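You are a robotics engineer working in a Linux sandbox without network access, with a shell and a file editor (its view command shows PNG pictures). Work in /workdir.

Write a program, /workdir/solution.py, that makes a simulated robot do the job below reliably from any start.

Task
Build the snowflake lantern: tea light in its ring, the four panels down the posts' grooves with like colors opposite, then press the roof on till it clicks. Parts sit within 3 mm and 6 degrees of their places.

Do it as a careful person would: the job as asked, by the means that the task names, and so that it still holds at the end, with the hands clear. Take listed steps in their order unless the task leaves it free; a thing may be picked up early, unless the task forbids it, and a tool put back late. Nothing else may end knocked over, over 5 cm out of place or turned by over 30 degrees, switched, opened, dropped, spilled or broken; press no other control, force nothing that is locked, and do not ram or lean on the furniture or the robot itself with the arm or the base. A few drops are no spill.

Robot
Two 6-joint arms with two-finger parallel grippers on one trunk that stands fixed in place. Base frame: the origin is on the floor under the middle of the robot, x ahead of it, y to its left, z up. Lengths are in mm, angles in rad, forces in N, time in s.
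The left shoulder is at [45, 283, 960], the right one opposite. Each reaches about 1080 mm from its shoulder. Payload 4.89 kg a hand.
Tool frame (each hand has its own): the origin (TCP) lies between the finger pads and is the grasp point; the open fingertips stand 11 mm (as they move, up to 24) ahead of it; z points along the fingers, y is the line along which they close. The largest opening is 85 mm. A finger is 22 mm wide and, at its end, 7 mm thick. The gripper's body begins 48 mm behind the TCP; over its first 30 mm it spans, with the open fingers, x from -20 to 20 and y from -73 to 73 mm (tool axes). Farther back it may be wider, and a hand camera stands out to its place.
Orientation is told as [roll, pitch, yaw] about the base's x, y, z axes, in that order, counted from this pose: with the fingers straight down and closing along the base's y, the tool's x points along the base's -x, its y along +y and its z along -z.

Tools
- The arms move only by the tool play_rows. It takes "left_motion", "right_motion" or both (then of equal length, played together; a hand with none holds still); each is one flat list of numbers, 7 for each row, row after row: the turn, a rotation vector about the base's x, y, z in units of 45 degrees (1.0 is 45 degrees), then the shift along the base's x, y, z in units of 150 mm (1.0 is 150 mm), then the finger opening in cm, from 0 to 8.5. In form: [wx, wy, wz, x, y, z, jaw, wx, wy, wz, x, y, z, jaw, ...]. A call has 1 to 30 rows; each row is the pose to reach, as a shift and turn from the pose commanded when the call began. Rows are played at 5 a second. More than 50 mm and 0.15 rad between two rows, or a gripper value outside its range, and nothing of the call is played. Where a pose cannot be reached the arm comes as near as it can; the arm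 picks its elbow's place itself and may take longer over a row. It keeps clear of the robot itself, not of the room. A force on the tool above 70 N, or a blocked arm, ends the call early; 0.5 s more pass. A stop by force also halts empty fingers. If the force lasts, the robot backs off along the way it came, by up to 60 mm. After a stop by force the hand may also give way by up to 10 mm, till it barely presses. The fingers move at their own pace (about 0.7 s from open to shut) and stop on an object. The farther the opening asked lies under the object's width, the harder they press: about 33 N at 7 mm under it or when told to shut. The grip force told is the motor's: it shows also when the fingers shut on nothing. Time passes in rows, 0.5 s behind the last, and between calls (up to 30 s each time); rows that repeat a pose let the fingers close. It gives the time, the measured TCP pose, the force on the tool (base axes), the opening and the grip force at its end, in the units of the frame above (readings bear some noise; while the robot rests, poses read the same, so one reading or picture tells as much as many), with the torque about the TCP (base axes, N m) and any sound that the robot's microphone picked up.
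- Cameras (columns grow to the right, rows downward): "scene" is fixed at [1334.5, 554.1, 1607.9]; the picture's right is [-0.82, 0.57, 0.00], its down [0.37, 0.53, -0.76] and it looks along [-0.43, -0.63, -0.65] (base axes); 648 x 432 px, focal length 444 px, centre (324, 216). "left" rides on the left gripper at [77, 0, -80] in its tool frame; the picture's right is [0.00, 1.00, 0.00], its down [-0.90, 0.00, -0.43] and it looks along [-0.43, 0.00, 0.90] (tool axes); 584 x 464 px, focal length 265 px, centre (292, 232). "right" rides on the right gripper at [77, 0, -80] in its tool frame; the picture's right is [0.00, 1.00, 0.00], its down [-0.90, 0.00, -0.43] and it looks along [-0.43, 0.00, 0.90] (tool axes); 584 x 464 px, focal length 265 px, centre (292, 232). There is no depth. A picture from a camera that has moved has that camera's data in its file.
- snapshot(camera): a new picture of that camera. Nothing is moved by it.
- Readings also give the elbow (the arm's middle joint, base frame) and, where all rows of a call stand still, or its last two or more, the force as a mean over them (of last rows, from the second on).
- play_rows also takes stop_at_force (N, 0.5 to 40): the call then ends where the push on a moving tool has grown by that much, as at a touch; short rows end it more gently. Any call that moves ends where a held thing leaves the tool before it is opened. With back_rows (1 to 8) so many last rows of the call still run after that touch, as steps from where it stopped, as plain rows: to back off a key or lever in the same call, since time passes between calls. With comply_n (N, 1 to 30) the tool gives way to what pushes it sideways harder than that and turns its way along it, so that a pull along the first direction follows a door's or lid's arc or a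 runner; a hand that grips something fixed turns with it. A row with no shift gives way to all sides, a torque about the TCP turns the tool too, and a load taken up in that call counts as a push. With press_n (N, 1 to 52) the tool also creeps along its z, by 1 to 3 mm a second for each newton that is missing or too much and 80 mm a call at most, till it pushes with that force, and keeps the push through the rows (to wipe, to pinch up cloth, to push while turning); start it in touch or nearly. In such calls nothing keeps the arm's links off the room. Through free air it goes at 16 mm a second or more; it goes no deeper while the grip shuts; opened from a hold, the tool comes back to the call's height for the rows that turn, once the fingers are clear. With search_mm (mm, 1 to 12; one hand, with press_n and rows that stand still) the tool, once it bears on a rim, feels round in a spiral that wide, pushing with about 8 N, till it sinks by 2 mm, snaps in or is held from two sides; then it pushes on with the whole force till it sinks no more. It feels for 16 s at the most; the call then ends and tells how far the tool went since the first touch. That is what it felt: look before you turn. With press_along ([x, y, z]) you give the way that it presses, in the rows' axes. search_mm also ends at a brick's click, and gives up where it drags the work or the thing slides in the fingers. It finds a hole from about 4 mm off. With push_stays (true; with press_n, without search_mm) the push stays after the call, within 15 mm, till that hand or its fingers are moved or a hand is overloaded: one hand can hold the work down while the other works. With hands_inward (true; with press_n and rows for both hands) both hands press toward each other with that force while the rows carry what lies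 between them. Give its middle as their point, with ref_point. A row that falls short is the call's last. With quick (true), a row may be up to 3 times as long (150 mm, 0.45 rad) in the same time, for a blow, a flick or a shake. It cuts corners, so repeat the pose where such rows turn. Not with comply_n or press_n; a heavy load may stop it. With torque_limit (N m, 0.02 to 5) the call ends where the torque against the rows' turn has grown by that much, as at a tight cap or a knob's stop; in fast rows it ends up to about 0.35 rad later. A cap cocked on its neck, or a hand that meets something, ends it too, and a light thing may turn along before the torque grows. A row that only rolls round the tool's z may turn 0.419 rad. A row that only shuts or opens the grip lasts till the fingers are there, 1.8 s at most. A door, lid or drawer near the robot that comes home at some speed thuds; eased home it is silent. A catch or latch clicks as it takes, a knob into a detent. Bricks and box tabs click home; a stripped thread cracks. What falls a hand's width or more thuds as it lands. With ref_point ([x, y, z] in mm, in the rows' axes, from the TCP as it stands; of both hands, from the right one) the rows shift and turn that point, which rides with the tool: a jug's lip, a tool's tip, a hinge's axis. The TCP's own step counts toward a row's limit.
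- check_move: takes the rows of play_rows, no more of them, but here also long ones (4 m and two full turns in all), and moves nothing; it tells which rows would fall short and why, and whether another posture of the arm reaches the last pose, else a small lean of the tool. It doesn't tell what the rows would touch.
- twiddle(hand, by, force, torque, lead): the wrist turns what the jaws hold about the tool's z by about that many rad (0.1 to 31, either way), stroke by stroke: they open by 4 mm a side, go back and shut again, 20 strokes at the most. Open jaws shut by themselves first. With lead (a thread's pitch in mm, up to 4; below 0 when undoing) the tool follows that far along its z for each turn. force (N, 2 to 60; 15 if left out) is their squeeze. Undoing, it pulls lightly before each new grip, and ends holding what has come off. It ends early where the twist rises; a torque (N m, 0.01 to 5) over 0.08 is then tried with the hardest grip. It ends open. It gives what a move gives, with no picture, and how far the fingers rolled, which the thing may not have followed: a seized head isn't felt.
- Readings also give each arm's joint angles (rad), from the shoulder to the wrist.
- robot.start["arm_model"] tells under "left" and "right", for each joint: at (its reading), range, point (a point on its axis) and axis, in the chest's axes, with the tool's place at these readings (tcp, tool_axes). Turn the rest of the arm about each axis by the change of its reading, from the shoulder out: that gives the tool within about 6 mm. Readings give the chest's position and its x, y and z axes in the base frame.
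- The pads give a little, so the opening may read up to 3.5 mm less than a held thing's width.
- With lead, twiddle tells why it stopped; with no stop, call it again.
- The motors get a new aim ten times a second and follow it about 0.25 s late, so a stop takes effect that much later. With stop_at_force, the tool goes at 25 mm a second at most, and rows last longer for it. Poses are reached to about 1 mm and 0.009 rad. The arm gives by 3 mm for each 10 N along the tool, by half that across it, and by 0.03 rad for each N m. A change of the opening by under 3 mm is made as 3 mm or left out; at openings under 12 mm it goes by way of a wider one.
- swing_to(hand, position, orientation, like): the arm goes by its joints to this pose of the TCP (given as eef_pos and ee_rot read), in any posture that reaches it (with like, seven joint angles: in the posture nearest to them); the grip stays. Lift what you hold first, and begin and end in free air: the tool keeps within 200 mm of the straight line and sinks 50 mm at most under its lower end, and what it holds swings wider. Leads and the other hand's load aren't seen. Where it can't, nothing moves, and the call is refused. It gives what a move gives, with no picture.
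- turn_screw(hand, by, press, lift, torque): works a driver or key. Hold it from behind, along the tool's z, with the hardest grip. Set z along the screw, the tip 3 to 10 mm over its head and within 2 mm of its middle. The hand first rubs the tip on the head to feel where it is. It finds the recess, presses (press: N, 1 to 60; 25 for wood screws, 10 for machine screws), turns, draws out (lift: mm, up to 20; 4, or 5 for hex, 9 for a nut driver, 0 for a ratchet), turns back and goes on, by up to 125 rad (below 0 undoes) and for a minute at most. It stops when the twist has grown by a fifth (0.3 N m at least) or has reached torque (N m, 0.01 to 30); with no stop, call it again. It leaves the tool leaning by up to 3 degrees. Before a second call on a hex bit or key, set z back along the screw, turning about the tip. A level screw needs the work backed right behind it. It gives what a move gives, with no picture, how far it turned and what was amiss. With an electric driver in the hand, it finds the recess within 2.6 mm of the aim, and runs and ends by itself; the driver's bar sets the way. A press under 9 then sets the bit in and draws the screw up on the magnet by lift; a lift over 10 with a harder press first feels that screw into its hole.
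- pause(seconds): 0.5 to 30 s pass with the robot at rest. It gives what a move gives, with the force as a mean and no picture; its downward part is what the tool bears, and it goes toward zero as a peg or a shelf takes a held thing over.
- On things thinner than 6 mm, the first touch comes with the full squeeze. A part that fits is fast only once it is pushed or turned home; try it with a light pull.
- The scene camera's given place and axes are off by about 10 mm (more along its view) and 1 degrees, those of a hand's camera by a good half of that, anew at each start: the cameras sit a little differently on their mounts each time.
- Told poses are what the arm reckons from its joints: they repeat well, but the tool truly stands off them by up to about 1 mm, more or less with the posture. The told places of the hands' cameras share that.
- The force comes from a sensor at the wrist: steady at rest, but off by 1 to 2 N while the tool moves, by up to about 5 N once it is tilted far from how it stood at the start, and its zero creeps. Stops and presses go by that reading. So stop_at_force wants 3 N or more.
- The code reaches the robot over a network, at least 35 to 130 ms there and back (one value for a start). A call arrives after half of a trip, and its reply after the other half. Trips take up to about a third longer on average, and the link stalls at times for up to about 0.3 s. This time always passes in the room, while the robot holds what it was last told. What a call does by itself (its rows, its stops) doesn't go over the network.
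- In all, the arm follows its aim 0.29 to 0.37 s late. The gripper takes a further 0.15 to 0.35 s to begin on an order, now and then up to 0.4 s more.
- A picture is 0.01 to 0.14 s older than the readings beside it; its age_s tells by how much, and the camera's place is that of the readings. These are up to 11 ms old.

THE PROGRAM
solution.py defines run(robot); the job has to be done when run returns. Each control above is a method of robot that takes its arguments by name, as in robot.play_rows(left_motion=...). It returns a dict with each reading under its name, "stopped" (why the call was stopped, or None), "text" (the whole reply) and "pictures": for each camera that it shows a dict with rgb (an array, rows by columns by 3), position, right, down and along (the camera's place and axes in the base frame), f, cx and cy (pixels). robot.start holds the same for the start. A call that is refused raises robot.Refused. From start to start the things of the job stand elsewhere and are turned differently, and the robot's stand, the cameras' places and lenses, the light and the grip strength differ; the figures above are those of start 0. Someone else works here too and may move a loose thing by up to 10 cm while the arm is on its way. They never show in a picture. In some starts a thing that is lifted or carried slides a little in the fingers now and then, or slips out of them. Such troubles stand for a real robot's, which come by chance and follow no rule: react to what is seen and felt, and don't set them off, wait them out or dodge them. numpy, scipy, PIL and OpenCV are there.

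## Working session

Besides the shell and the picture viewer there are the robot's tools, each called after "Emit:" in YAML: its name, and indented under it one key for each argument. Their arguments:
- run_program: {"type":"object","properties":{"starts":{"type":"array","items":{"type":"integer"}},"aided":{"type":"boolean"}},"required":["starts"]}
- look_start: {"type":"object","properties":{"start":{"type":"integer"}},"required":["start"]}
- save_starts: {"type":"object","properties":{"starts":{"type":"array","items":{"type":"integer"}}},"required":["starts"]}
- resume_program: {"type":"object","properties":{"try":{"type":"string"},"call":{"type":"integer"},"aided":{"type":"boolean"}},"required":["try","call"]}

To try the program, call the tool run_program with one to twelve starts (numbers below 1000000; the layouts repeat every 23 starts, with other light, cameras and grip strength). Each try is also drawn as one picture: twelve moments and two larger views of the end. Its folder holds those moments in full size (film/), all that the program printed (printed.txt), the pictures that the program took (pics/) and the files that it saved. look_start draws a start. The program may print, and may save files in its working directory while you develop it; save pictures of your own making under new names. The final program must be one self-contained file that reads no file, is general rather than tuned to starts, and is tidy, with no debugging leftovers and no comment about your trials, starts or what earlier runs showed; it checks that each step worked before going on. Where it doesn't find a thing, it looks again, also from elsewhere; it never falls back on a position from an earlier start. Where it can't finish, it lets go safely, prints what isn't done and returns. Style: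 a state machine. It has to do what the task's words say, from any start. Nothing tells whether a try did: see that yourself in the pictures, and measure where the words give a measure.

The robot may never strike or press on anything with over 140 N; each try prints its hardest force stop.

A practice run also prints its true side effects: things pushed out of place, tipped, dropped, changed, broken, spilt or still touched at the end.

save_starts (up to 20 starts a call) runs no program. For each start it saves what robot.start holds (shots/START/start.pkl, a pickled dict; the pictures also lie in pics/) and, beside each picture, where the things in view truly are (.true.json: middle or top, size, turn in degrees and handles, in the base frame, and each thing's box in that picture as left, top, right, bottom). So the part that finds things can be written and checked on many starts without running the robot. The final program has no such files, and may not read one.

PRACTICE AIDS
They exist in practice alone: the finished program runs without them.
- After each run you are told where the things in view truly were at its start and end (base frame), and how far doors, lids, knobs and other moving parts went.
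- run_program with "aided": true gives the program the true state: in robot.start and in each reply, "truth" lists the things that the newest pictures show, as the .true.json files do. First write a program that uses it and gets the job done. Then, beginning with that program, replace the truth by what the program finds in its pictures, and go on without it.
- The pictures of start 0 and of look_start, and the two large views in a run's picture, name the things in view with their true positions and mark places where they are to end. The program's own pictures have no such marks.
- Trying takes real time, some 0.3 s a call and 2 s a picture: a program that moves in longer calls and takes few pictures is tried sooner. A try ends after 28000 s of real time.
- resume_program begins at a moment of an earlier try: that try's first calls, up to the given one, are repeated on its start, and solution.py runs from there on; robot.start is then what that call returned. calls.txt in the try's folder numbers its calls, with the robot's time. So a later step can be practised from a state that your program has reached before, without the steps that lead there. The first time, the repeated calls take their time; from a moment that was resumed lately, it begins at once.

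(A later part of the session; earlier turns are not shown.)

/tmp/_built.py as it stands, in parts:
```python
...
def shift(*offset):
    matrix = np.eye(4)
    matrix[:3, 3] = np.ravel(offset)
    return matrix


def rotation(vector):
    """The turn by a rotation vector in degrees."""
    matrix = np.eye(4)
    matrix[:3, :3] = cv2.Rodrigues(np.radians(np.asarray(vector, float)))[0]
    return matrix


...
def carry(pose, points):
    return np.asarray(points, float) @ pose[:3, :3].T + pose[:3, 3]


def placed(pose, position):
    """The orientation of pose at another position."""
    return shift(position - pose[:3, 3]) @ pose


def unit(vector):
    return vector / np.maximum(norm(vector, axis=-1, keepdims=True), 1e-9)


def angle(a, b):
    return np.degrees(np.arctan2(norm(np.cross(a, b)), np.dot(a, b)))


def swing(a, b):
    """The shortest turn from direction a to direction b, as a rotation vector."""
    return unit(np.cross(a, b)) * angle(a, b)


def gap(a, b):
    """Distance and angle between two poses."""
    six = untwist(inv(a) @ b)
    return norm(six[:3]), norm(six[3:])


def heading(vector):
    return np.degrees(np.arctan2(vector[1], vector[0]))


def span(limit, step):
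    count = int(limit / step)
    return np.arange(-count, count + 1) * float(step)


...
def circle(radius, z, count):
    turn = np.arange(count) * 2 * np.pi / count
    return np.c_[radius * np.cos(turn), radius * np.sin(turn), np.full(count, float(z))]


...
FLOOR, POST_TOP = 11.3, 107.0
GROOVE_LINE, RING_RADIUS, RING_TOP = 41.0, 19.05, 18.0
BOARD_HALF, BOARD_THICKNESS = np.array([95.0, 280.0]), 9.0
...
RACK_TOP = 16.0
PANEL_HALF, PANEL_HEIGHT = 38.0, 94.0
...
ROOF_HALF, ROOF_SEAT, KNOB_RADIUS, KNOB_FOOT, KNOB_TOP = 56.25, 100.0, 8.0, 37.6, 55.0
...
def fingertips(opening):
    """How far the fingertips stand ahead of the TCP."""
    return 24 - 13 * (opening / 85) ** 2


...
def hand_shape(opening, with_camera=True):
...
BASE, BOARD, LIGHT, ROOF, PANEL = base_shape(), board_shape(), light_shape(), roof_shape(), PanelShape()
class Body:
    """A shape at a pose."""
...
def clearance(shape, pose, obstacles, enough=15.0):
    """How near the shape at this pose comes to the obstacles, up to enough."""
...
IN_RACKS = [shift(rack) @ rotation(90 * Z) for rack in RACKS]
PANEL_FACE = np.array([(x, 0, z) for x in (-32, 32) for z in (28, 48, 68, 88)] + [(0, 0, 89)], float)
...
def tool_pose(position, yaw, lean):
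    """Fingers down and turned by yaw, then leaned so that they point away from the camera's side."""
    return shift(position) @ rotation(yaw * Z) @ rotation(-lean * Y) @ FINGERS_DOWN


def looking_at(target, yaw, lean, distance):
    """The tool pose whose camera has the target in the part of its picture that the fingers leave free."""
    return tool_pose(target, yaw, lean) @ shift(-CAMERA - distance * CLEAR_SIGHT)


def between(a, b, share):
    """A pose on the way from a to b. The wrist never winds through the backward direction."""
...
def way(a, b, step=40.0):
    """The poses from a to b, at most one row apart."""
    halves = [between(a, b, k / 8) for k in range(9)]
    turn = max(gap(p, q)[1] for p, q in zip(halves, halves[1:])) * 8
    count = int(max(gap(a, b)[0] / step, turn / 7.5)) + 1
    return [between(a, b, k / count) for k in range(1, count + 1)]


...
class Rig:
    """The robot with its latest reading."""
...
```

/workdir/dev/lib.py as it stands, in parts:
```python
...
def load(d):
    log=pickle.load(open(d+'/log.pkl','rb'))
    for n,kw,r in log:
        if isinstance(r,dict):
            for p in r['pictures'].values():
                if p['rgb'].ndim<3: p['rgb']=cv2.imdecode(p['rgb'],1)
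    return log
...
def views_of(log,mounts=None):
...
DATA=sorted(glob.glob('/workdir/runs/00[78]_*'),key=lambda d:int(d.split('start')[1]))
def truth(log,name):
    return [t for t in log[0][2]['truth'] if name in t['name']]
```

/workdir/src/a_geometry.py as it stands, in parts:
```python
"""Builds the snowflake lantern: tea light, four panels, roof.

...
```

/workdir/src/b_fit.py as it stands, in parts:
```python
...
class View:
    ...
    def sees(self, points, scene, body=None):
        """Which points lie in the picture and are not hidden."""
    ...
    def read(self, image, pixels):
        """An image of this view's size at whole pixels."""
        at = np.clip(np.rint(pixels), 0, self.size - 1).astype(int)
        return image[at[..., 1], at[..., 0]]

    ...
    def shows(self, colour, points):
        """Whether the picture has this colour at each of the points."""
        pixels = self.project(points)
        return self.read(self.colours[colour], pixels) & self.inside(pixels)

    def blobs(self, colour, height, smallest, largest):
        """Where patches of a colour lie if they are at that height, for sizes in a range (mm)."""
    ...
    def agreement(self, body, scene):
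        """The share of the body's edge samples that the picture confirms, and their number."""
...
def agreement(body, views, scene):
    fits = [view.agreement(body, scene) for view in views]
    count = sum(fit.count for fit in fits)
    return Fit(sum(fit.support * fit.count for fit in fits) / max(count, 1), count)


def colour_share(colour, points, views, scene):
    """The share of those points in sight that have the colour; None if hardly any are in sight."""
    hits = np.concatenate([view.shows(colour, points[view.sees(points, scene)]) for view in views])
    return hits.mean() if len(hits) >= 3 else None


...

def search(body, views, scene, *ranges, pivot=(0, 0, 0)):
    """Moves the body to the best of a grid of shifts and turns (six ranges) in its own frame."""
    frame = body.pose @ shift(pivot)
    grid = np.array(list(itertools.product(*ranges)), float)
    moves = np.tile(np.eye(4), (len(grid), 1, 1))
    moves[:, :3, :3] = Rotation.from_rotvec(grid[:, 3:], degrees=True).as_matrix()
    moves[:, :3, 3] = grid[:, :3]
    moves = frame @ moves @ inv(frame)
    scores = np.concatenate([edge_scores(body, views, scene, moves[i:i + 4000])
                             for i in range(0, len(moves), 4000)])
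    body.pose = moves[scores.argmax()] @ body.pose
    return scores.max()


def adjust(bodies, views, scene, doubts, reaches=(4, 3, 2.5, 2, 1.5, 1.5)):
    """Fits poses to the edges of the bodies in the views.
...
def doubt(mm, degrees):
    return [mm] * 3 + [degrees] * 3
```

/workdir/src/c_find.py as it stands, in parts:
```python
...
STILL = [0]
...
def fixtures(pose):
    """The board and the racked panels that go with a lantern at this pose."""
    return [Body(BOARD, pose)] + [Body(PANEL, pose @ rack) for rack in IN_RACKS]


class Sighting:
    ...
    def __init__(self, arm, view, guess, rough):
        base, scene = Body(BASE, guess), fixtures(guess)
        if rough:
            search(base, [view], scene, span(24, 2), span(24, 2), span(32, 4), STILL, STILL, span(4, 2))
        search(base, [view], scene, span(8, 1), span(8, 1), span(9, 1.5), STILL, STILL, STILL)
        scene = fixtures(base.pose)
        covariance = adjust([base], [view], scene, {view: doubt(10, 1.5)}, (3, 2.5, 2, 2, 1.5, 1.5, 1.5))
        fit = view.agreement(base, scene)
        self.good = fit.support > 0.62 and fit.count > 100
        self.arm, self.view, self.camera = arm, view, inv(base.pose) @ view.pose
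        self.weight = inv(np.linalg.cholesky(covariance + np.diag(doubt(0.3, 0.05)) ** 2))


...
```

```bash
cd /workdir && python3 - <<'E'
s=open('src/b_fit.py').read()
s=s.replace('''def search(body, views, scene, *ranges, pivot=(0, 0, 0)):
    """Moves the body to the best of a grid of shifts and turns (six ranges) in its own frame."""
    frame = body.pose @ shift(pivot)
''','''def search(body, views, scene, *ranges, frame=None):
    """Moves the body to the best of a grid of shifts and turns (six ranges) in a frame, or in its own."""
    frame = body.pose if frame is None else frame
''')
open('src/b_fit.py','w').write(s)
s=open('src/c_find.py').read()
s=s.replace("fit.support > 0.62","fit.support > 0.66")
open('src/c_find.py','w').write(s)
E
cat > src/e_parts.py <<'E'

# ---------------------------------------------------------------- the parts

Grip = namedtuple("Grip", "cost pose")


def upended(point, direction):
    """A frame at the point with its z along the direction."""
    return shift(point) @ rotation(swing(Z, direction) if direction[2] > -0.999 else 180 * X)


class Part(Body):
    """A thing to be built in. Its pose is None as long as its place is unknown."""

    def __init__(self, shape, name):
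        super().__init__(shape, None)
        self.name, self.done = name, False

    def confirmed(self, views, scene):
        """Whether the pictures show the part's edges and colours at its pose."""
        fit = agreement(self, views, scene)
        others = [body for body in scene if body is not self]
        shares = [colour_share(colour, carry(self.pose, points), views, others) for colour, points in self.paint]
        return fit.count >= 25 and fit.support > 0.55 and all(share is None or share > 0.5 for share in shares)

    def refit(self, views, scene, leeway=6):
        """Corrects the pose by the pictures; it stays as it was if they do not show the part there."""
        before = self.pose
        search(self, views, scene, *[span(leeway, leeway / 5)] * 3, STILL, STILL, STILL)
        adjust([self], views, scene, {self: doubt(4, 6)}, (3, 2.5, 2, 2, 1.5, 1.5))
        if not self.confirmed(views, scene):
            self.pose = before
        return self.pose is not before

    def spot(self, views, scene, lantern):
        """Looks for the part anywhere around the board."""
        for view in views:
            for pose in self.guesses(view, scene, lantern):
                self.pose = pose
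                self.close_in(view, views, scene)
                if self.refit(views, scene, 3):
                    return True
        self.pose = None
        return False

    def close_in(self, view, views, scene):
        """Finds the distance and the tilt that one picture left open."""
        middle = carry(self.pose, self.middle)
        search(self, views, scene, span(2, 2), span(2, 2), span(24, 2), STILL, STILL, STILL,
               frame=upended(middle, unit(view.eye - middle)))
        search(self, views, scene, *[span(2, 2)] * 3, *[span(self.tilt_doubt, self.tilt_doubt / 3)] * 2, STILL,
               frame=self.pose @ shift(self.middle))

    def patches(self, view, colour, lantern, smallest, largest):
        found = view.blobs(colour, lantern[2, 3] + self.middle[2], smallest, largest)
        return [point for point in found if (np.abs(carry(inv(lantern), point)[:2]) < BOARD_HALF + 200).all()]

    def error(self, seat):
        """How far (mm) and by how much (degrees) the part is off a seat."""
        middle = shift(self.middle)
        return gap(seat @ middle, self.pose @ middle)


class Light(Part):
    middle = np.array([0, 0, 23.0])
    paint = [("yellow", np.array([(0, 0, z) for z in (21, 23, 25, 27)], float)), ("cream", circle(13, 12, 12))]
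    tilt_doubt = 15
    AXES = [Z] + [rotation(turn * Z)[:3, :3] @ rotation(tilt * Y)[:3, 2]
                  for tilt, step in ((22, 60), (90, 20)) for turn in range(0, 360, step)]

    def __init__(self):
        super().__init__(LIGHT, "tea light")

    def guesses(self, view, scene, lantern):
        scored = []
        for flame in self.patches(view, "yellow", lantern, 2.5, 15):
            if view.shows("cream", flame + circle(9, -7, 12)).mean() < 0.4:
                continue
            frame = upended(flame, unit(view.eye - flame))
            for axis in self.AXES:
                body = Body(LIGHT, upended(flame, axis) @ shift(-self.middle))
                if view.sees(flame[None], scene)[0]:
                    score = search(body, [view], scene, span(3, 1), span(3, 1), span(20, 20), STILL, STILL, STILL,
                                   frame=frame)
                    scored.append((score, body.pose))
        return [pose for _, pose in sorted(scored, key=lambda item: -item[0])[:4]]


class Roof(Part):
    middle = np.array([0, 0, 20.0])
    paint = [("yellow", np.vstack([circle(44, 12, 16), circle(28, 20, 8)]))]
    tilt_doubt = 9

    def __init__(self):
        super().__init__(ROOF, "roof")

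    def guesses(self, view, scene, lantern):
        scored = []
        for patch in self.patches(view, "yellow", lantern, 40, 170):
            body = Body(ROOF, shift(patch - self.middle))
            score = search(body, [view], scene, span(33, 3), span(33, 3), STILL, STILL, STILL, span(45, 3))
            scored.append((score, body.pose))
        return [pose for _, pose in sorted(scored, key=lambda item: -item[0])[:2]]
E
cat > dev/t_spot.py <<'E'
import sys; sys.path.insert(0,'dev')
from t_cal import *
CAL=pickle.load(open('dev/cal.pkl','rb'))
def setup(d):
    log=load(d); vs=[v for v in views_of(log) if v.cam!='scene']; G,ps,M=CAL[d]
    for v,p in zip(vs,ps): v.pose=p if gap(p,v.told@M[v.cam])[0]<4 else v.told@M[v.cam]
    return log,vs,G,fixtures(G)+[Body(BASE,G)]
if __name__=='__main__':
  ims=[]
  for d in DATA:
    log,vs,G,sc=setup(d)
    msg=d.split('start')[1]
    for sel in (vs,vs[:2]):
      for P,name,h in ((Roof,'roof',28.5),(Light,'tea light',17.5)):
        p=P(); t0=time.time(); ok=p.spot(sel,sc,G); t=truth(log,name)
        if not ok: msg+=' | %s NONE %.1fs'%(name[:1],time.time()-t0); continue
        f=agreement(p,sel,sc)
        e=(carry(p.pose,[0,0,h])-t[0]['centre']).round() if t else None
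        msg+=' | %s %s tilt %.0f/%s %.2f %.1fs'%(name[:1],e,angle(Z,p.pose[:3,2]),t[0]['tilt'] if t else '?',f.support,time.time()-t0)
    print(msg)
E
python3 dev/t_spot.py
```

```text
0 | r [ 1.  1. -0.] tilt 3/3 0.89 1.1s | t [-0.  0.  0.] tilt 20/20 0.87 0.2s | r [ 0.  1. -0.] tilt 3/3 0.92 0.5s | t [-0.  0.  1.] tilt 20/20 0.89 0.1s
1 | r [-0. -0. -0.] tilt 0/0 0.91 0.7s | t [-1.  0. -0.] tilt 17/18 0.93 0.2s | r [-0. -0.  0.] tilt 0/0 0.91 0.4s | t [-1.  0. -0.] tilt 18/18 0.96 0.1s
2 | r [ 1.  0. -0.] tilt 0/0 0.86 0.6s | t [-0.  0. -0.] tilt 16/16 0.86 0.2s | r [ 1.  0. -0.] tilt 0/0 0.84 0.2s | t [-0.  1. -0.] tilt 17/16 0.89 0.1s
3 | r [ 1. -1.  0.] tilt 0/0 0.89 0.6s | t [ 1. -0. -1.] tilt 29/29 0.94 0.4s | r [ 1. -0.  0.] tilt 0/0 0.82 0.2s | t [ 1. -0. -0.] tilt 28/29 0.96 0.3s
4 | r [ 0. -1. -0.] tilt 0/0 0.89 0.6s | t [ 0. -0. -0.] tilt 0/0 0.90 0.2s | r [-0. -1.  0.] tilt 0/0 0.95 0.2s | t [ 2. -1.  1.] tilt 13/0 0.71 0.1s
5 | r [ 0. -1. -0.] tilt 0/0 0.90 0.6s | t [-1. -0. -0.] tilt 18/18 0.89 0.3s | r [ 0. -1.  0.] tilt 0/0 0.91 0.2s | t [-0. -0. -0.] tilt 18/18 0.91 0.1s
6 | r [ 1. -1. -0.] tilt 0/0 0.92 0.7s | t [ 0. -0. -0.] tilt 0/0 0.93 0.3s | r [ 1. -1. -1.] tilt 0/0 0.92 0.3s | t [ 1. -0. -1.] tilt 1/0 0.96 0.2s
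7 | r [ 0. -0.  1.] tilt 0/0 0.92 0.6s | t [0. 0. 0.] tilt 18/18 0.92 0.3s | r [ 1. -0.  1.] tilt 0/0 0.93 0.2s | t [0. 0. 0.] tilt 17/18 0.95 0.2s
8 | r [ 0. -0.  0.] tilt 0/0 0.85 0.7s | t [0. 0. 0.] tilt 1/0 0.92 0.2s | r [ 0. -0.  0.] tilt 0/0 0.84 0.2s | t [0. 0. 0.] tilt 1/0 0.97 0.1s
9 | r [ 1. -0. -0.] tilt 8/8 0.86 0.6s | t [1. 0. 0.] tilt 26/26 0.84 0.3s | r [-0.  0.  0.] tilt 8/8 0.90 0.2s | t [1. 0. 0.] tilt 26/26 0.91 0.2s
10 | r [ 0. -0. -0.] tilt 0/0 0.94 0.5s | t [ 0.  0. -1.] tilt 21/22 0.89 0.2s | r [ 0. -0. -0.] tilt 0/0 0.94 0.1s | t [ 0.  0. -1.] tilt 22/22 0.93 0.1s
11 | r [-0. -0.  1.] tilt 0/0 0.79 0.8s | t [-1.  0.  1.] tilt 1/0 0.78 0.3s | r [-2.  1.  3.] tilt 0/0 0.89 0.4s | t [-3.  1.  4.] tilt 2/0 0.95 0.1s
12 | r [-1. -0. -1.] tilt 7/6 0.93 0.6s | t [-0. -0. -0.] tilt 0/0 0.97 0.2s | r NONE 0.2s | t [-1.  0.  0.] tilt 0/0 0.99 0.1s
13 | r [ 1. -1. -0.] tilt 9/9 0.90 0.6s | t [ 1. -1.  1.] tilt 0/0 0.95 0.2s | r [0. 1. 1.] tilt 9/9 0.86 0.2s | t [ 1. -1.  1.] tilt 1/0 0.95 0.1s
14 | r [ 1. -1.  0.] tilt 0/0 0.92 1.2s | t [ 0. -1. -1.] tilt 23/23 0.92 0.2s | r [ 0. -1.  0.] tilt 0/0 0.91 0.5s | t [ 1. -0. -1.] tilt 28/23 0.94 0.1s
16 | r [ 0. -1. -0.] tilt 0/0 0.75 0.7s | t [ 0. -0.  1.] tilt 1/0 0.81 0.3s | r [ 7. -0. -3.] tilt 1/0 0.66 0.2s | t [ 4. -1.  1.] tilt 2/0 0.73 0.2s
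17 | r [0. 0. 0.] tilt 0/0 0.91 0.6s | t [0. 0. 0.] tilt 0/0 0.93 0.3s | r [0. 0. 0.] tilt 0/0 0.85 0.2s | t [0. 0. 0.] tilt 1/0 0.91 0.2s
18 | r [ 0. -1.  0.] tilt 0/0 0.91 0.9s | t [-0. -0.  1.] tilt 0/0 0.83 0.3s | r [ 1. -1. -0.] tilt 0/0 0.94 0.4s | t [-0. -0.  0.] tilt 2/0 0.96 0.2s
21 | r [1. 1. 1.] tilt 0/0 0.89 1.3s | t [0. 0. 0.] tilt 0/0 0.90 0.2s | r [-0.  1.  1.] tilt 0/0 0.83 0.7s | t [-0.  1.  1.] tilt 1/0 0.93 0.1s
22 | r [0. 0. 1.] tilt 0/0 0.82 0.7s | t [-0.  0.  1.] tilt 28/29 0.84 0.6s | r [1. 0. 1.] tilt 0/0 0.87 0.2s | t NONE 0.3s
```

```bash
cd /workdir && cat > src/e_parts.py <<'E'

# ---------------------------------------------------------------- the parts

Grip = namedtuple("Grip", "cost pose")
QUARTERS = [rotation(90 * k * Z) for k in range(4)]
GROOVES = [quarter @ shift(0, GROOVE_LINE, FLOOR) for quarter in QUARTERS]


def upended(point, direction):
    """A frame at the point with its z along the direction."""
    return shift(point) @ rotation(swing(Z, direction) if direction[2] > -0.999 else 180 * X)


def best_poses(scored, count):
    return [pose for _, pose in sorted(scored, key=lambda item: -item[0])[:count]]


class Part(Body):
    """A thing to be built in. Its pose is None as long as its place is unknown.

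    Seats and rests are told in the lantern's frame, grips as tool poses in the part's frame.
    """

    def __init__(self, shape, name):
        super().__init__(shape, None)
        self.name, self.seat = name, None

    def confirmed(self, views, scene):
        """Whether the pictures show the part's edges and colours at its pose."""
        fit = agreement(self, views, scene)
        others = [body for body in scene if body is not self]
        shares = [colour_share(colour, carry(self.pose, points), views, others) for colour, points in self.paint]
        return fit.count >= 25 and fit.support > 0.55 and all(share is None or share > 0.5 for share in shares)

    def refit(self, views, scene, leeway=5):
        """Corrects the pose by the pictures; it stays as it was if they do not show the part there."""
        before = self.pose
        search(self, views, scene, *[span(leeway, leeway / 5)] * 3, STILL, STILL, STILL)
        adjust([self], views, scene, {self: doubt(4, 6)}, (3, 2.5, 2, 2, 1.5, 1.5))
        if not self.confirmed(views, scene):
            self.pose = before
        return self.pose is not before

    def spot(self, views, scene, lantern):
        """Looks for the part anywhere around the board."""
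        for view in views:
            for pose in self.guesses(view, scene, lantern):
                self.pose = pose
                self.close_in(view, views, scene)
                if self.refit(views, scene, 3):
                    return True
        self.pose = None
        return False

    def close_in(self, view, views, scene):
        """Finds the distance and the tilt that one picture left open."""
        middle = carry(self.pose, self.middle)
        search(self, views, scene, span(2, 2), span(2, 2), span(24, 2), STILL, STILL, STILL,
               frame=upended(middle, unit(view.eye - middle)))
        search(self, views, scene, *[span(2, 2)] * 3, *[span(self.tilt_doubt, self.tilt_doubt / 3)] * 2, STILL,
               frame=self.pose @ shift(self.middle))

    def patches(self, view, colour, lantern, smallest, largest):
        found = view.blobs(colour, lantern[2, 3] + self.middle[2], smallest, largest)
        return [point for point in found if (np.abs(carry(inv(lantern), point)[:2]) < BOARD_HALF + 200).all()]

    def error(self, seat):
        """How far (mm) and by how much (degrees) the part is off a seat."""
        return gap(seat @ shift(self.middle), self.pose @ shift(self.middle))

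    def rests(self, grip):
        """Where it can be put down for a new grip."""
        return []


class Light(Part):
    middle = np.array([0, 0, 23.0])
    paint = [("yellow", np.array([(0, 0, z) for z in (21, 23, 25, 27)], float)), ("cream", circle(13, 12, 12))]
    tilt_doubt, width, opening, mouth = 15, 36.0, 50.0, RING_TOP
    AXES = [Z] + [rotation(turn * Z)[:3, :3] @ rotation(tilt * Y)[:3, 2]
                  for tilt, step in ((22, 60), (90, 20)) for turn in range(0, 360, step)]

    def __init__(self):
        super().__init__(LIGHT, "tea light")

    def guesses(self, view, scene, lantern):
        scored = []
        for flame in self.patches(view, "yellow", lantern, 2.5, 15):
            if view.shows("cream", flame + circle(9, -7, 12)).mean() < 0.4 or not view.sees(flame[None], scene)[0]:
                continue
            for axis in self.AXES:
                body = Body(LIGHT, upended(flame, axis) @ shift(-self.middle))
                score = search(body, [view], scene, span(3, 1), span(3, 1), span(20, 20), STILL, STILL, STILL,
                               frame=upended(flame, unit(view.eye - flame)))
                scored.append((score, body.pose))
        return best_poses(scored, 4)

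    def error(self, seat):
        return gap(seat @ shift(8 * Z), self.pose @ shift(8 * Z))[0], angle(seat[:3, 2], self.pose[:3, 2])

    def grips(self):
        """The fingertips stay high enough on its wall to leave room for the ring."""
        return [Grip(abs(lean) / 8, tool_pose([0, 0, 5 + 0.12 * abs(lean)], yaw, lean)
                     @ shift(-fingertips(self.width) * Z))
                for yaw in range(0, 360, 15) for lean in range(-10, 46, 5)]

    def seats(self, grip):
        square_on = rotation(-heading(grip[:3, 1]) * Z)
        return [shift(FLOOR * Z) @ quarter @ square_on for quarter in QUARTERS]

    def rests(self, grip):
        places = [(x, y) for x in (-55, 0, 55) for y in (-240, -180, -120)] + [(-140, y) for y in (-200, -60, 80)]
        return [shift(x, y, -BOARD_THICKNESS * (abs(x) > BOARD_HALF[0])) @ placed(seat, 0)
                for x, y in places for seat in self.seats(grip)]


class Roof(Part):
    middle = np.array([0, 0, 20.0])
    paint = [("yellow", np.vstack([circle(44, 12, 16), circle(28, 20, 8)]))]
    tilt_doubt, width, opening, mouth = 9, 2 * KNOB_RADIUS, 36.0, POST_TOP

    def __init__(self):
        super().__init__(ROOF, "roof")

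    def guesses(self, view, scene, lantern):
        scored = []
        for patch in self.patches(view, "yellow", lantern, 40, 170):
            body = Body(ROOF, shift(patch - self.middle))
            score = search(body, [view], scene, span(33, 3), span(33, 3), STILL, STILL, STILL, span(45, 3))
            scored.append((score, body.pose))
        return best_poses(scored, 2)

    def grips(self):
        return [Grip(lean / 6, tool_pose([0, 0, KNOB_FOOT + 2 + 0.15 * lean], yaw, lean)
                     @ shift(-fingertips(self.width) * Z))
                for yaw in range(0, 360, 15) for lean in range(0, 36, 5)]

    def seats(self, grip):
        return [shift(ROOF_SEAT * Z) @ quarter for quarter in QUARTERS]


class Panel(Part):
    middle = np.array([0, 0, PANEL_HEIGHT / 2])
    tilt_doubt, width, opening, mouth = 6, 2.0, 24.0, POST_TOP

    def __init__(self, colour="panel"):
        super().__init__(PANEL, "panel")
        self.colour, self.groove = colour, None

    @property
    def paint(self):
        return [(self.colour, PANEL_FACE)]

    def grips(self):
        return [Grip(lean / 10, tool_pose([0, 0, PANEL_HEIGHT - 8], yaw, lean))
                for yaw in (0, 180) for lean in range(0, 36, 5)]

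    def seats(self, grip):
        return [GROOVES[self.groove] @ turn for turn in QUARTERS[::2]]
E
cat > src/f_plan.py <<'E'

# ---------------------------------------------------------------- planning

Plan = namedtuple("Plan", "cost arm grip seat final")
HEADROOM, HOVER = 20.0, 4.0


def raised(pose, height):
    return shift(height * Z) @ pose


def eased(arm, pose):
    """The pose, with the fingers leaned outward as far as the arm needs to reach it."""
    outward = np.cross(-Z, unit((pose[:3, 3] - arm.reach.foot) * [1, 1, 0]))
    for _ in range(25):
        if arm.reach.spare(pose) > 15:
            break
        pose = placed(rotation(2 * outward) @ pose, pose[:3, 3])
    return pose


class Planner:
    """Chooses grips, ways and viewpoints that are in reach and keep clear of the scene."""

    def __init__(self, arms, lantern, scene):
        self.arms, self.lantern, self.scene = arms, lantern, scene

    def aloft(self, arm, pose, load=None):
        """The pose raised till the hand and its load pass over everything on the board."""
        points = hand_shape(24).corners
        if load is not None:
            points = np.vstack([points, carry(load.pose, load.shape.corners)])
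        for _ in range(3):
            lowest = carry(pose, points)[:, 2].min()
            pose = eased(arm, raised(pose, max(0, self.lantern[2, 3] + POST_TOP + HEADROOM - lowest)))
        return pose

    def route(self, arm, start, goal, load=None):
        """Waypoints up from the start, across, and down to the goal."""
        a, b = self.aloft(arm, start, load), self.aloft(arm, goal, load)
        across = [self.aloft(arm, between(a, b, k / 4), load) for k in (1, 2, 3) if gap(a, b)[0] > 60]
        return [a, *across, b, goal]

    def straight(self, pose):
        """How far a part at this pose moves straight up or down: out of a rack, or out of the lantern."""
        x, y, z = carry(inv(self.lantern), pose[:3, 3])
        return POST_TOP + HOVER - z if max(abs(x), abs(y)) < 50 and z < POST_TOP else RACK_TOP + 8

    def reach_cost(self, arm, pose, grip):
        tool = pose @ grip
        spare = min(arm.reach.spare(tool), arm.reach.spare(raised(tool, self.straight(pose))))
        if spare < 4 or angle(tool[:3, 2], -Z) > 50:
            return np.inf
        return max(0, 32 - spare) ** 2 / 120 + (heading(-tool[:3, 0]) / 90) ** 4 / 4

    def room_cost(self, arm, part, pose, grip):
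        """What it costs that hand and part come near other things on their way down to this pose."""
        others = [body for body in self.scene if body is not part]
        tool, load = pose @ grip, Body(part.shape, inv(grip))
        top = raised(tool, self.straight(pose))
        slanted = way(top, self.aloft(arm, top, load), 25)
        least = min(clearance(part.shape, at @ load.pose, others, 10) for at in slanted)
        for at in [tool, *way(tool, top, 25), *slanted]:
            if least > 1:
                least = min(least, clearance(hand_shape(part.opening), at, others, 10))
        return (10 - least) ** 2 / 16 if least > 1 else np.inf

    def plan(self, part, final=True):
        """The best arm, grip and seat for the part, or with final false, a place to put it down."""
        options = []
        for arm, grip in itertools.product(self.arms, part.grips()):
            cost = grip.cost + self.reach_cost(arm, part.pose, grip.pose)
            for seat in (part.seats if final else part.rests)(grip.pose) if cost < np.inf else ():
                total = cost + self.reach_cost(arm, self.lantern @ seat, grip.pose)
                options += [Plan(total, arm, grip.pose, seat, final)] * bool(total < np.inf)
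        best, at_start = Plan(np.inf, None, None, None, final), {}
        for option in sorted(options, key=lambda option: option.cost):
            if option.cost >= best.cost:
                break
            key = option.arm, id(option.grip)
            if key not in at_start:
                at_start[key] = self.room_cost(option.arm, part, part.pose, option.grip)
            cost = option.cost + at_start[key]
            if cost < best.cost:
                cost += self.room_cost(option.arm, part, self.lantern @ option.seat, option.grip)
            if cost < best.cost:
                best = option._replace(cost=cost)
        return best

    def share_grooves(self, panels):
        """Gives each loose panel a free groove, with like colours opposite and easy reach."""
        loose = [panel for panel in panels if panel.seat is None]
        taken = {panel.groove: panel for panel in panels if panel.seat is not None}
        free = [groove for groove in range(4) if groove not in taken]
        costs = {}
        for panel, groove in itertools.product(loose, free):
            panel.groove = groove
            costs[panel, groove] = min(100, self.plan(panel).cost) if panel.pose is not None else 0

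        def cost(order):
            sides = {**taken, **dict(zip(order, loose))}
            unlike = sum(sides[groove].colour != sides[groove + 2].colour for groove in (0, 1))
            return 1000 * unlike + sum(costs[panel, groove] for groove, panel in zip(order, loose))

        for groove, panel in zip(min(itertools.permutations(free), key=cost), loose):
            panel.groove = groove

    def viewpoints(self, arm, target, leans, distances, hands=()):
        """Tool poses from which the arm's camera sees the target, on the arm's own side."""
        for yaw, lean, distance in itertools.product(span(90, 15), leans, distances):
            pose = looking_at(target, yaw, lean, distance)
            if arm.reach.spare(pose) > 15 and (pose[1, 3] - target[1]) * arm.side > -40:
                if clearance(hand_shape(85), pose, self.scene, 30) >= 30 and \
                        clearance(hand_shape(85), pose, hands, 40) >= 40:
                    yield pose
E
cat > dev/t_plan.py <<'E'
import sys; sys.path.insert(0,'dev')
from t_spot import *
class R: pass
def desc(p,L,part):
    if p.cost==np.inf: return 'NONE'
    t=part.pose@p.grip; u=L@p.seat@p.grip
    return '%s c%.1f lean%.0f yaw%.0f>%.0f sp%.0f'%(p.arm.name[0],p.cost,angle(p.grip[:3,2],-Z),heading(-t[:3,0]),heading(-u[:3,0]),min(p.arm.reach.spare(raised(u,111-p.seat[2,3])),p.arm.reach.spare(raised(t,24))))
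for d in DATA:
    log,vs,G,sc=setup(d)
    r=R(); r.start=log[0][2]; rig=Rig(r)
    light,roof=Light(),Roof(); light.spot(vs,sc,G); roof.spot(vs,sc,G)
    panels=[Panel(c) for c in ('green','red','red','green')]
    for p,k in zip(panels,IN_RACKS): p.pose=G@k
    P=Planner(rig.arms,G,[sc[0],sc[-1],light,roof]+panels)
    t0=time.time(); pl=P.plan(light); m=desc(pl,G,light)
    if pl.cost>6: q=P.plan(light,False); m+=' REST '+desc(q,G,light)+str(q.seat[:2,3] if q.arm else '')
    t1=time.time()
    light.pose=G@shift(0,0,FLOOR)
    P.share_grooves(panels); t2=time.time()
    print(d.split('start')[1],G[:2,3].round(),'L:',m,'| R:',desc(P.plan(roof),G,roof),'%.1f %.1f'%(t1-t0,t2-t1))
    print('      ',' | '.join('g%d '%p.groove+desc(P.plan(p),G,p) for p in panels))
E
python3 dev/t_plan.py
```

```text
0 [838.   0.] L: l c2.0 lean5 yaw3>0 sp32 | R: r c1.7 lean10 yaw-24>15 sp41 2.0 0.7
       g1 l c0.8 lean0 yaw-90>-90 sp26 | g0 l c0.8 lean5 yaw-90>0 sp31 | g2 l c1.8 lean15 yaw-90>0 sp32 | g3 l c5.1 lean35 yaw-90>-90 sp27
1 [838. -50.] L: r c1.2 lean0 yaw-16>0 sp33 | R: r c0.8 lean5 yaw-6>0 sp44 0.9 0.5
       g2 r c0.8 lean5 yaw90>0 sp35 | g1 l c2.0 lean15 yaw-90>-90 sp32 | g3 r c3.8 lean30 yaw90>90 sp32 | g0 l c1.4 lean10 yaw-90>0 sp28
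2 [838. -50.] L: r c1.3 lean0 yaw18>0 sp32 | R: r c0.8 lean5 yaw-9>0 sp43 1.1 0.5
       g2 r c0.8 lean5 yaw90>0 sp34 | g1 l c2.0 lean15 yaw-90>-90 sp32 | g3 r c3.8 lean30 yaw90>90 sp31 | g0 l c1.4 lean10 yaw-90>0 sp28
3 [788. -50.] L: NONE REST r c5.4 lean30 yaw-0>-0 sp45[ -55. -240.] | R: r c0.0 lean0 yaw10>-0 sp63 4.2 0.6
       g2 r c0.2 lean0 yaw90>-0 sp62 | g1 l c0.5 lean0 yaw90>90 sp40 | g3 r c1.8 lean10 yaw90>90 sp26 | g0 l c0.4 lean0 yaw90>-0 sp28
4 [ 838. -150.] L: r c3.5 lean5 yaw30>-0 sp39 | R: r c0.0 lean0 yaw-27>15 sp57 0.8 0.6
       g2 r c0.2 lean0 yaw90>-0 sp60 | g3 r c2.5 lean20 yaw90>90 sp31 | g1 r c1.0 lean5 yaw90>90 sp31 | g0 l c2.9 lean25 yaw-90>-0 sp28
5 [838.  -0.] L: r c1.9 lean5 yaw4>0 sp32 | R: r c1.4 lean5 yaw-36>30 sp24 1.8 0.6
       g1 l c0.9 lean0 yaw-90>-90 sp25 | g0 l c0.8 lean5 yaw-90>0 sp30 | g2 l c1.8 lean15 yaw-90>0 sp31 | g3 l c5.2 lean35 yaw-90>-90 sp26
6 [789.  -0.] L: l c1.1 lean0 yaw60>-0 sp52 | R: r c0.0 lean0 yaw-6>15 sp41 2.0 0.5
       g2 r c0.2 lean0 yaw90>-0 sp33 | g1 l c0.5 lean0 yaw90>90 sp65 | g3 l c2.0 lean15 yaw90>-90 sp30 | g0 l c0.2 lean0 yaw90>-0 sp51
7 [838.   0.] L: l c1.8 lean5 yaw0>-0 sp32 | R: r c1.5 lean5 yaw10>30 sp23 1.4 0.6
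       g1 l c0.9 lean0 yaw90>90 sp25 | g2 l c1.8 lean15 yaw-90>-0 sp31 | g0 l c0.8 lean5 yaw90>-0 sp30 | g3 l c5.2 lean35 yaw-90>-90 sp26
8 [838. -50.] L: r c1.0 lean0 yaw60>-0 sp32 | R: r c0.8 lean5 yaw14>-0 sp43 1.1 0.5
       g2 r c0.7 lean5 yaw90>-0 sp34 | g1 l c2.0 lean15 yaw-90>-90 sp31 | g3 r c3.8 lean30 yaw90>90 sp31 | g0 l c1.5 lean10 yaw-90>-0 sp27
9 [ 838. -150.] L: r c1.4 lean0 yaw-11>0 sp69 | R: r c0.0 lean0 yaw-14>0 sp57 0.9 0.6
       g2 r c0.2 lean0 yaw-90>0 sp60 | g3 r c2.5 lean20 yaw90>90 sp31 | g1 r c1.0 lean5 yaw90>-90 sp30 | g0 l c2.9 lean25 yaw-90>0 sp28
10 [788. -50.] L: r c1.4 lean0 yaw4>0 sp76 | R: r c0.0 lean0 yaw-11>0 sp64 1.7 0.5
       g2 r c0.2 lean0 yaw-90>0 sp63 | g1 l c0.5 lean0 yaw-90>-90 sp40 | g3 r c1.7 lean10 yaw90>90 sp27 | g0 l c0.4 lean0 yaw-90>0 sp28
11 [838.  50.] L: l c5.2 lean5 yaw-15>-0 sp22 | R: r c2.2 lean10 yaw33>30 sp24 0.8 0.6
       g1 l c0.5 lean0 yaw90>90 sp47 | g0 l c0.4 lean0 yaw90>-0 sp28 | g2 l c1.2 lean10 yaw90>-0 sp36 | g3 l c3.8 lean30 yaw90>-90 sp31
12 [ 787. -100.] L: r c1.1 lean0 yaw-15>-0 sp87 | R: r c0.0 lean0 yaw-30>15 sp84 0.9 0.6
       g3 r c0.5 lean0 yaw90>90 sp40 | g0 r c0.9 lean5 yaw90>-0 sp27 | g2 r c0.3 lean0 yaw90>-0 sp29 | g1 l c1.2 lean5 yaw90>-90 sp27
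13 [ 839. -101.] L: r c1.1 lean0 yaw-30>-0 sp48 | R: r c0.0 lean0 yaw2>-0 sp39 1.2 0.5
       g2 r c0.2 lean0 yaw90>-0 sp45 | g1 l c3.0 lean25 yaw-90>-90 sp31 | g3 r c2.7 lean20 yaw90>90 sp27 | g0 l c2.3 lean20 yaw-90>-0 sp38
14 [ 838. -150.] L: r c1.4 lean0 yaw-12>0 sp69 | R: r c0.0 lean0 yaw-27>15 sp46 1.0 0.6
       g2 r c0.2 lean0 yaw-90>0 sp60 | g3 r c2.5 lean20 yaw90>90 sp31 | g1 r c1.0 lean5 yaw90>-90 sp31 | g0 l c2.9 lean25 yaw-90>0 sp28
16 [738.  50.] L: l c1.0 lean0 yaw-15>-0 sp86 | R: r c0.0 lean0 yaw9>-15 sp55 0.7 0.6
       g0 l c0.2 lean0 yaw90>-0 sp114 | g1 l c0.5 lean0 yaw90>90 sp129 | g3 l c0.5 lean0 yaw90>90 sp62 | g2 l c0.2 lean0 yaw90>-0 sp77
17 [ 738. -150.] L: r c1.1 lean0 yaw-15>0 sp156 | R: r c0.0 lean0 yaw22>-15 sp145 0.8 0.6
       g0 r c0.2 lean0 yaw-90>0 sp120 | g1 r c0.5 lean0 yaw-90>-90 sp82 | g3 r c0.5 lean0 yaw-90>-90 sp97 | g2 r c0.4 lean0 yaw-90>0 sp27
18 [ 838. -100.] L: r c1.9 lean5 yaw0>0 sp37 | R: r c0.0 lean0 yaw-17>15 sp40 0.6 0.6
       g2 r c0.2 lean0 yaw-90>0 sp46 | g1 l c3.0 lean25 yaw-90>-90 sp32 | g3 r c2.7 lean20 yaw90>90 sp28 | g0 l c2.2 lean20 yaw-90>0 sp40
21 [ 838. -100.] L: r c1.2 lean0 yaw-75>0 sp51 | R: r c0.0 lean0 yaw-12>0 sp39 0.8 0.5
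       g2 r c0.2 lean0 yaw-90>0 sp45 | g1 l c3.0 lean25 yaw-90>-90 sp32 | g3 r c2.7 lean20 yaw90>90 sp27 | g0 l c2.2 lean20 yaw-90>0 sp40
22 [838.  50.] L: NONE REST l c6.3 lean35 yaw-0>-0 sp37[ -55. -240.] | R: r c2.3 lean10 yaw33>30 sp23 1.3 0.6
       g1 l c0.5 lean0 yaw90>90 sp47 | g0 l c0.4 lean0 yaw90>-0 sp28 | g2 l c1.2 lean10 yaw90>-0 sp36 | g3 l c3.8 lean30 yaw90>-90 sp31
```

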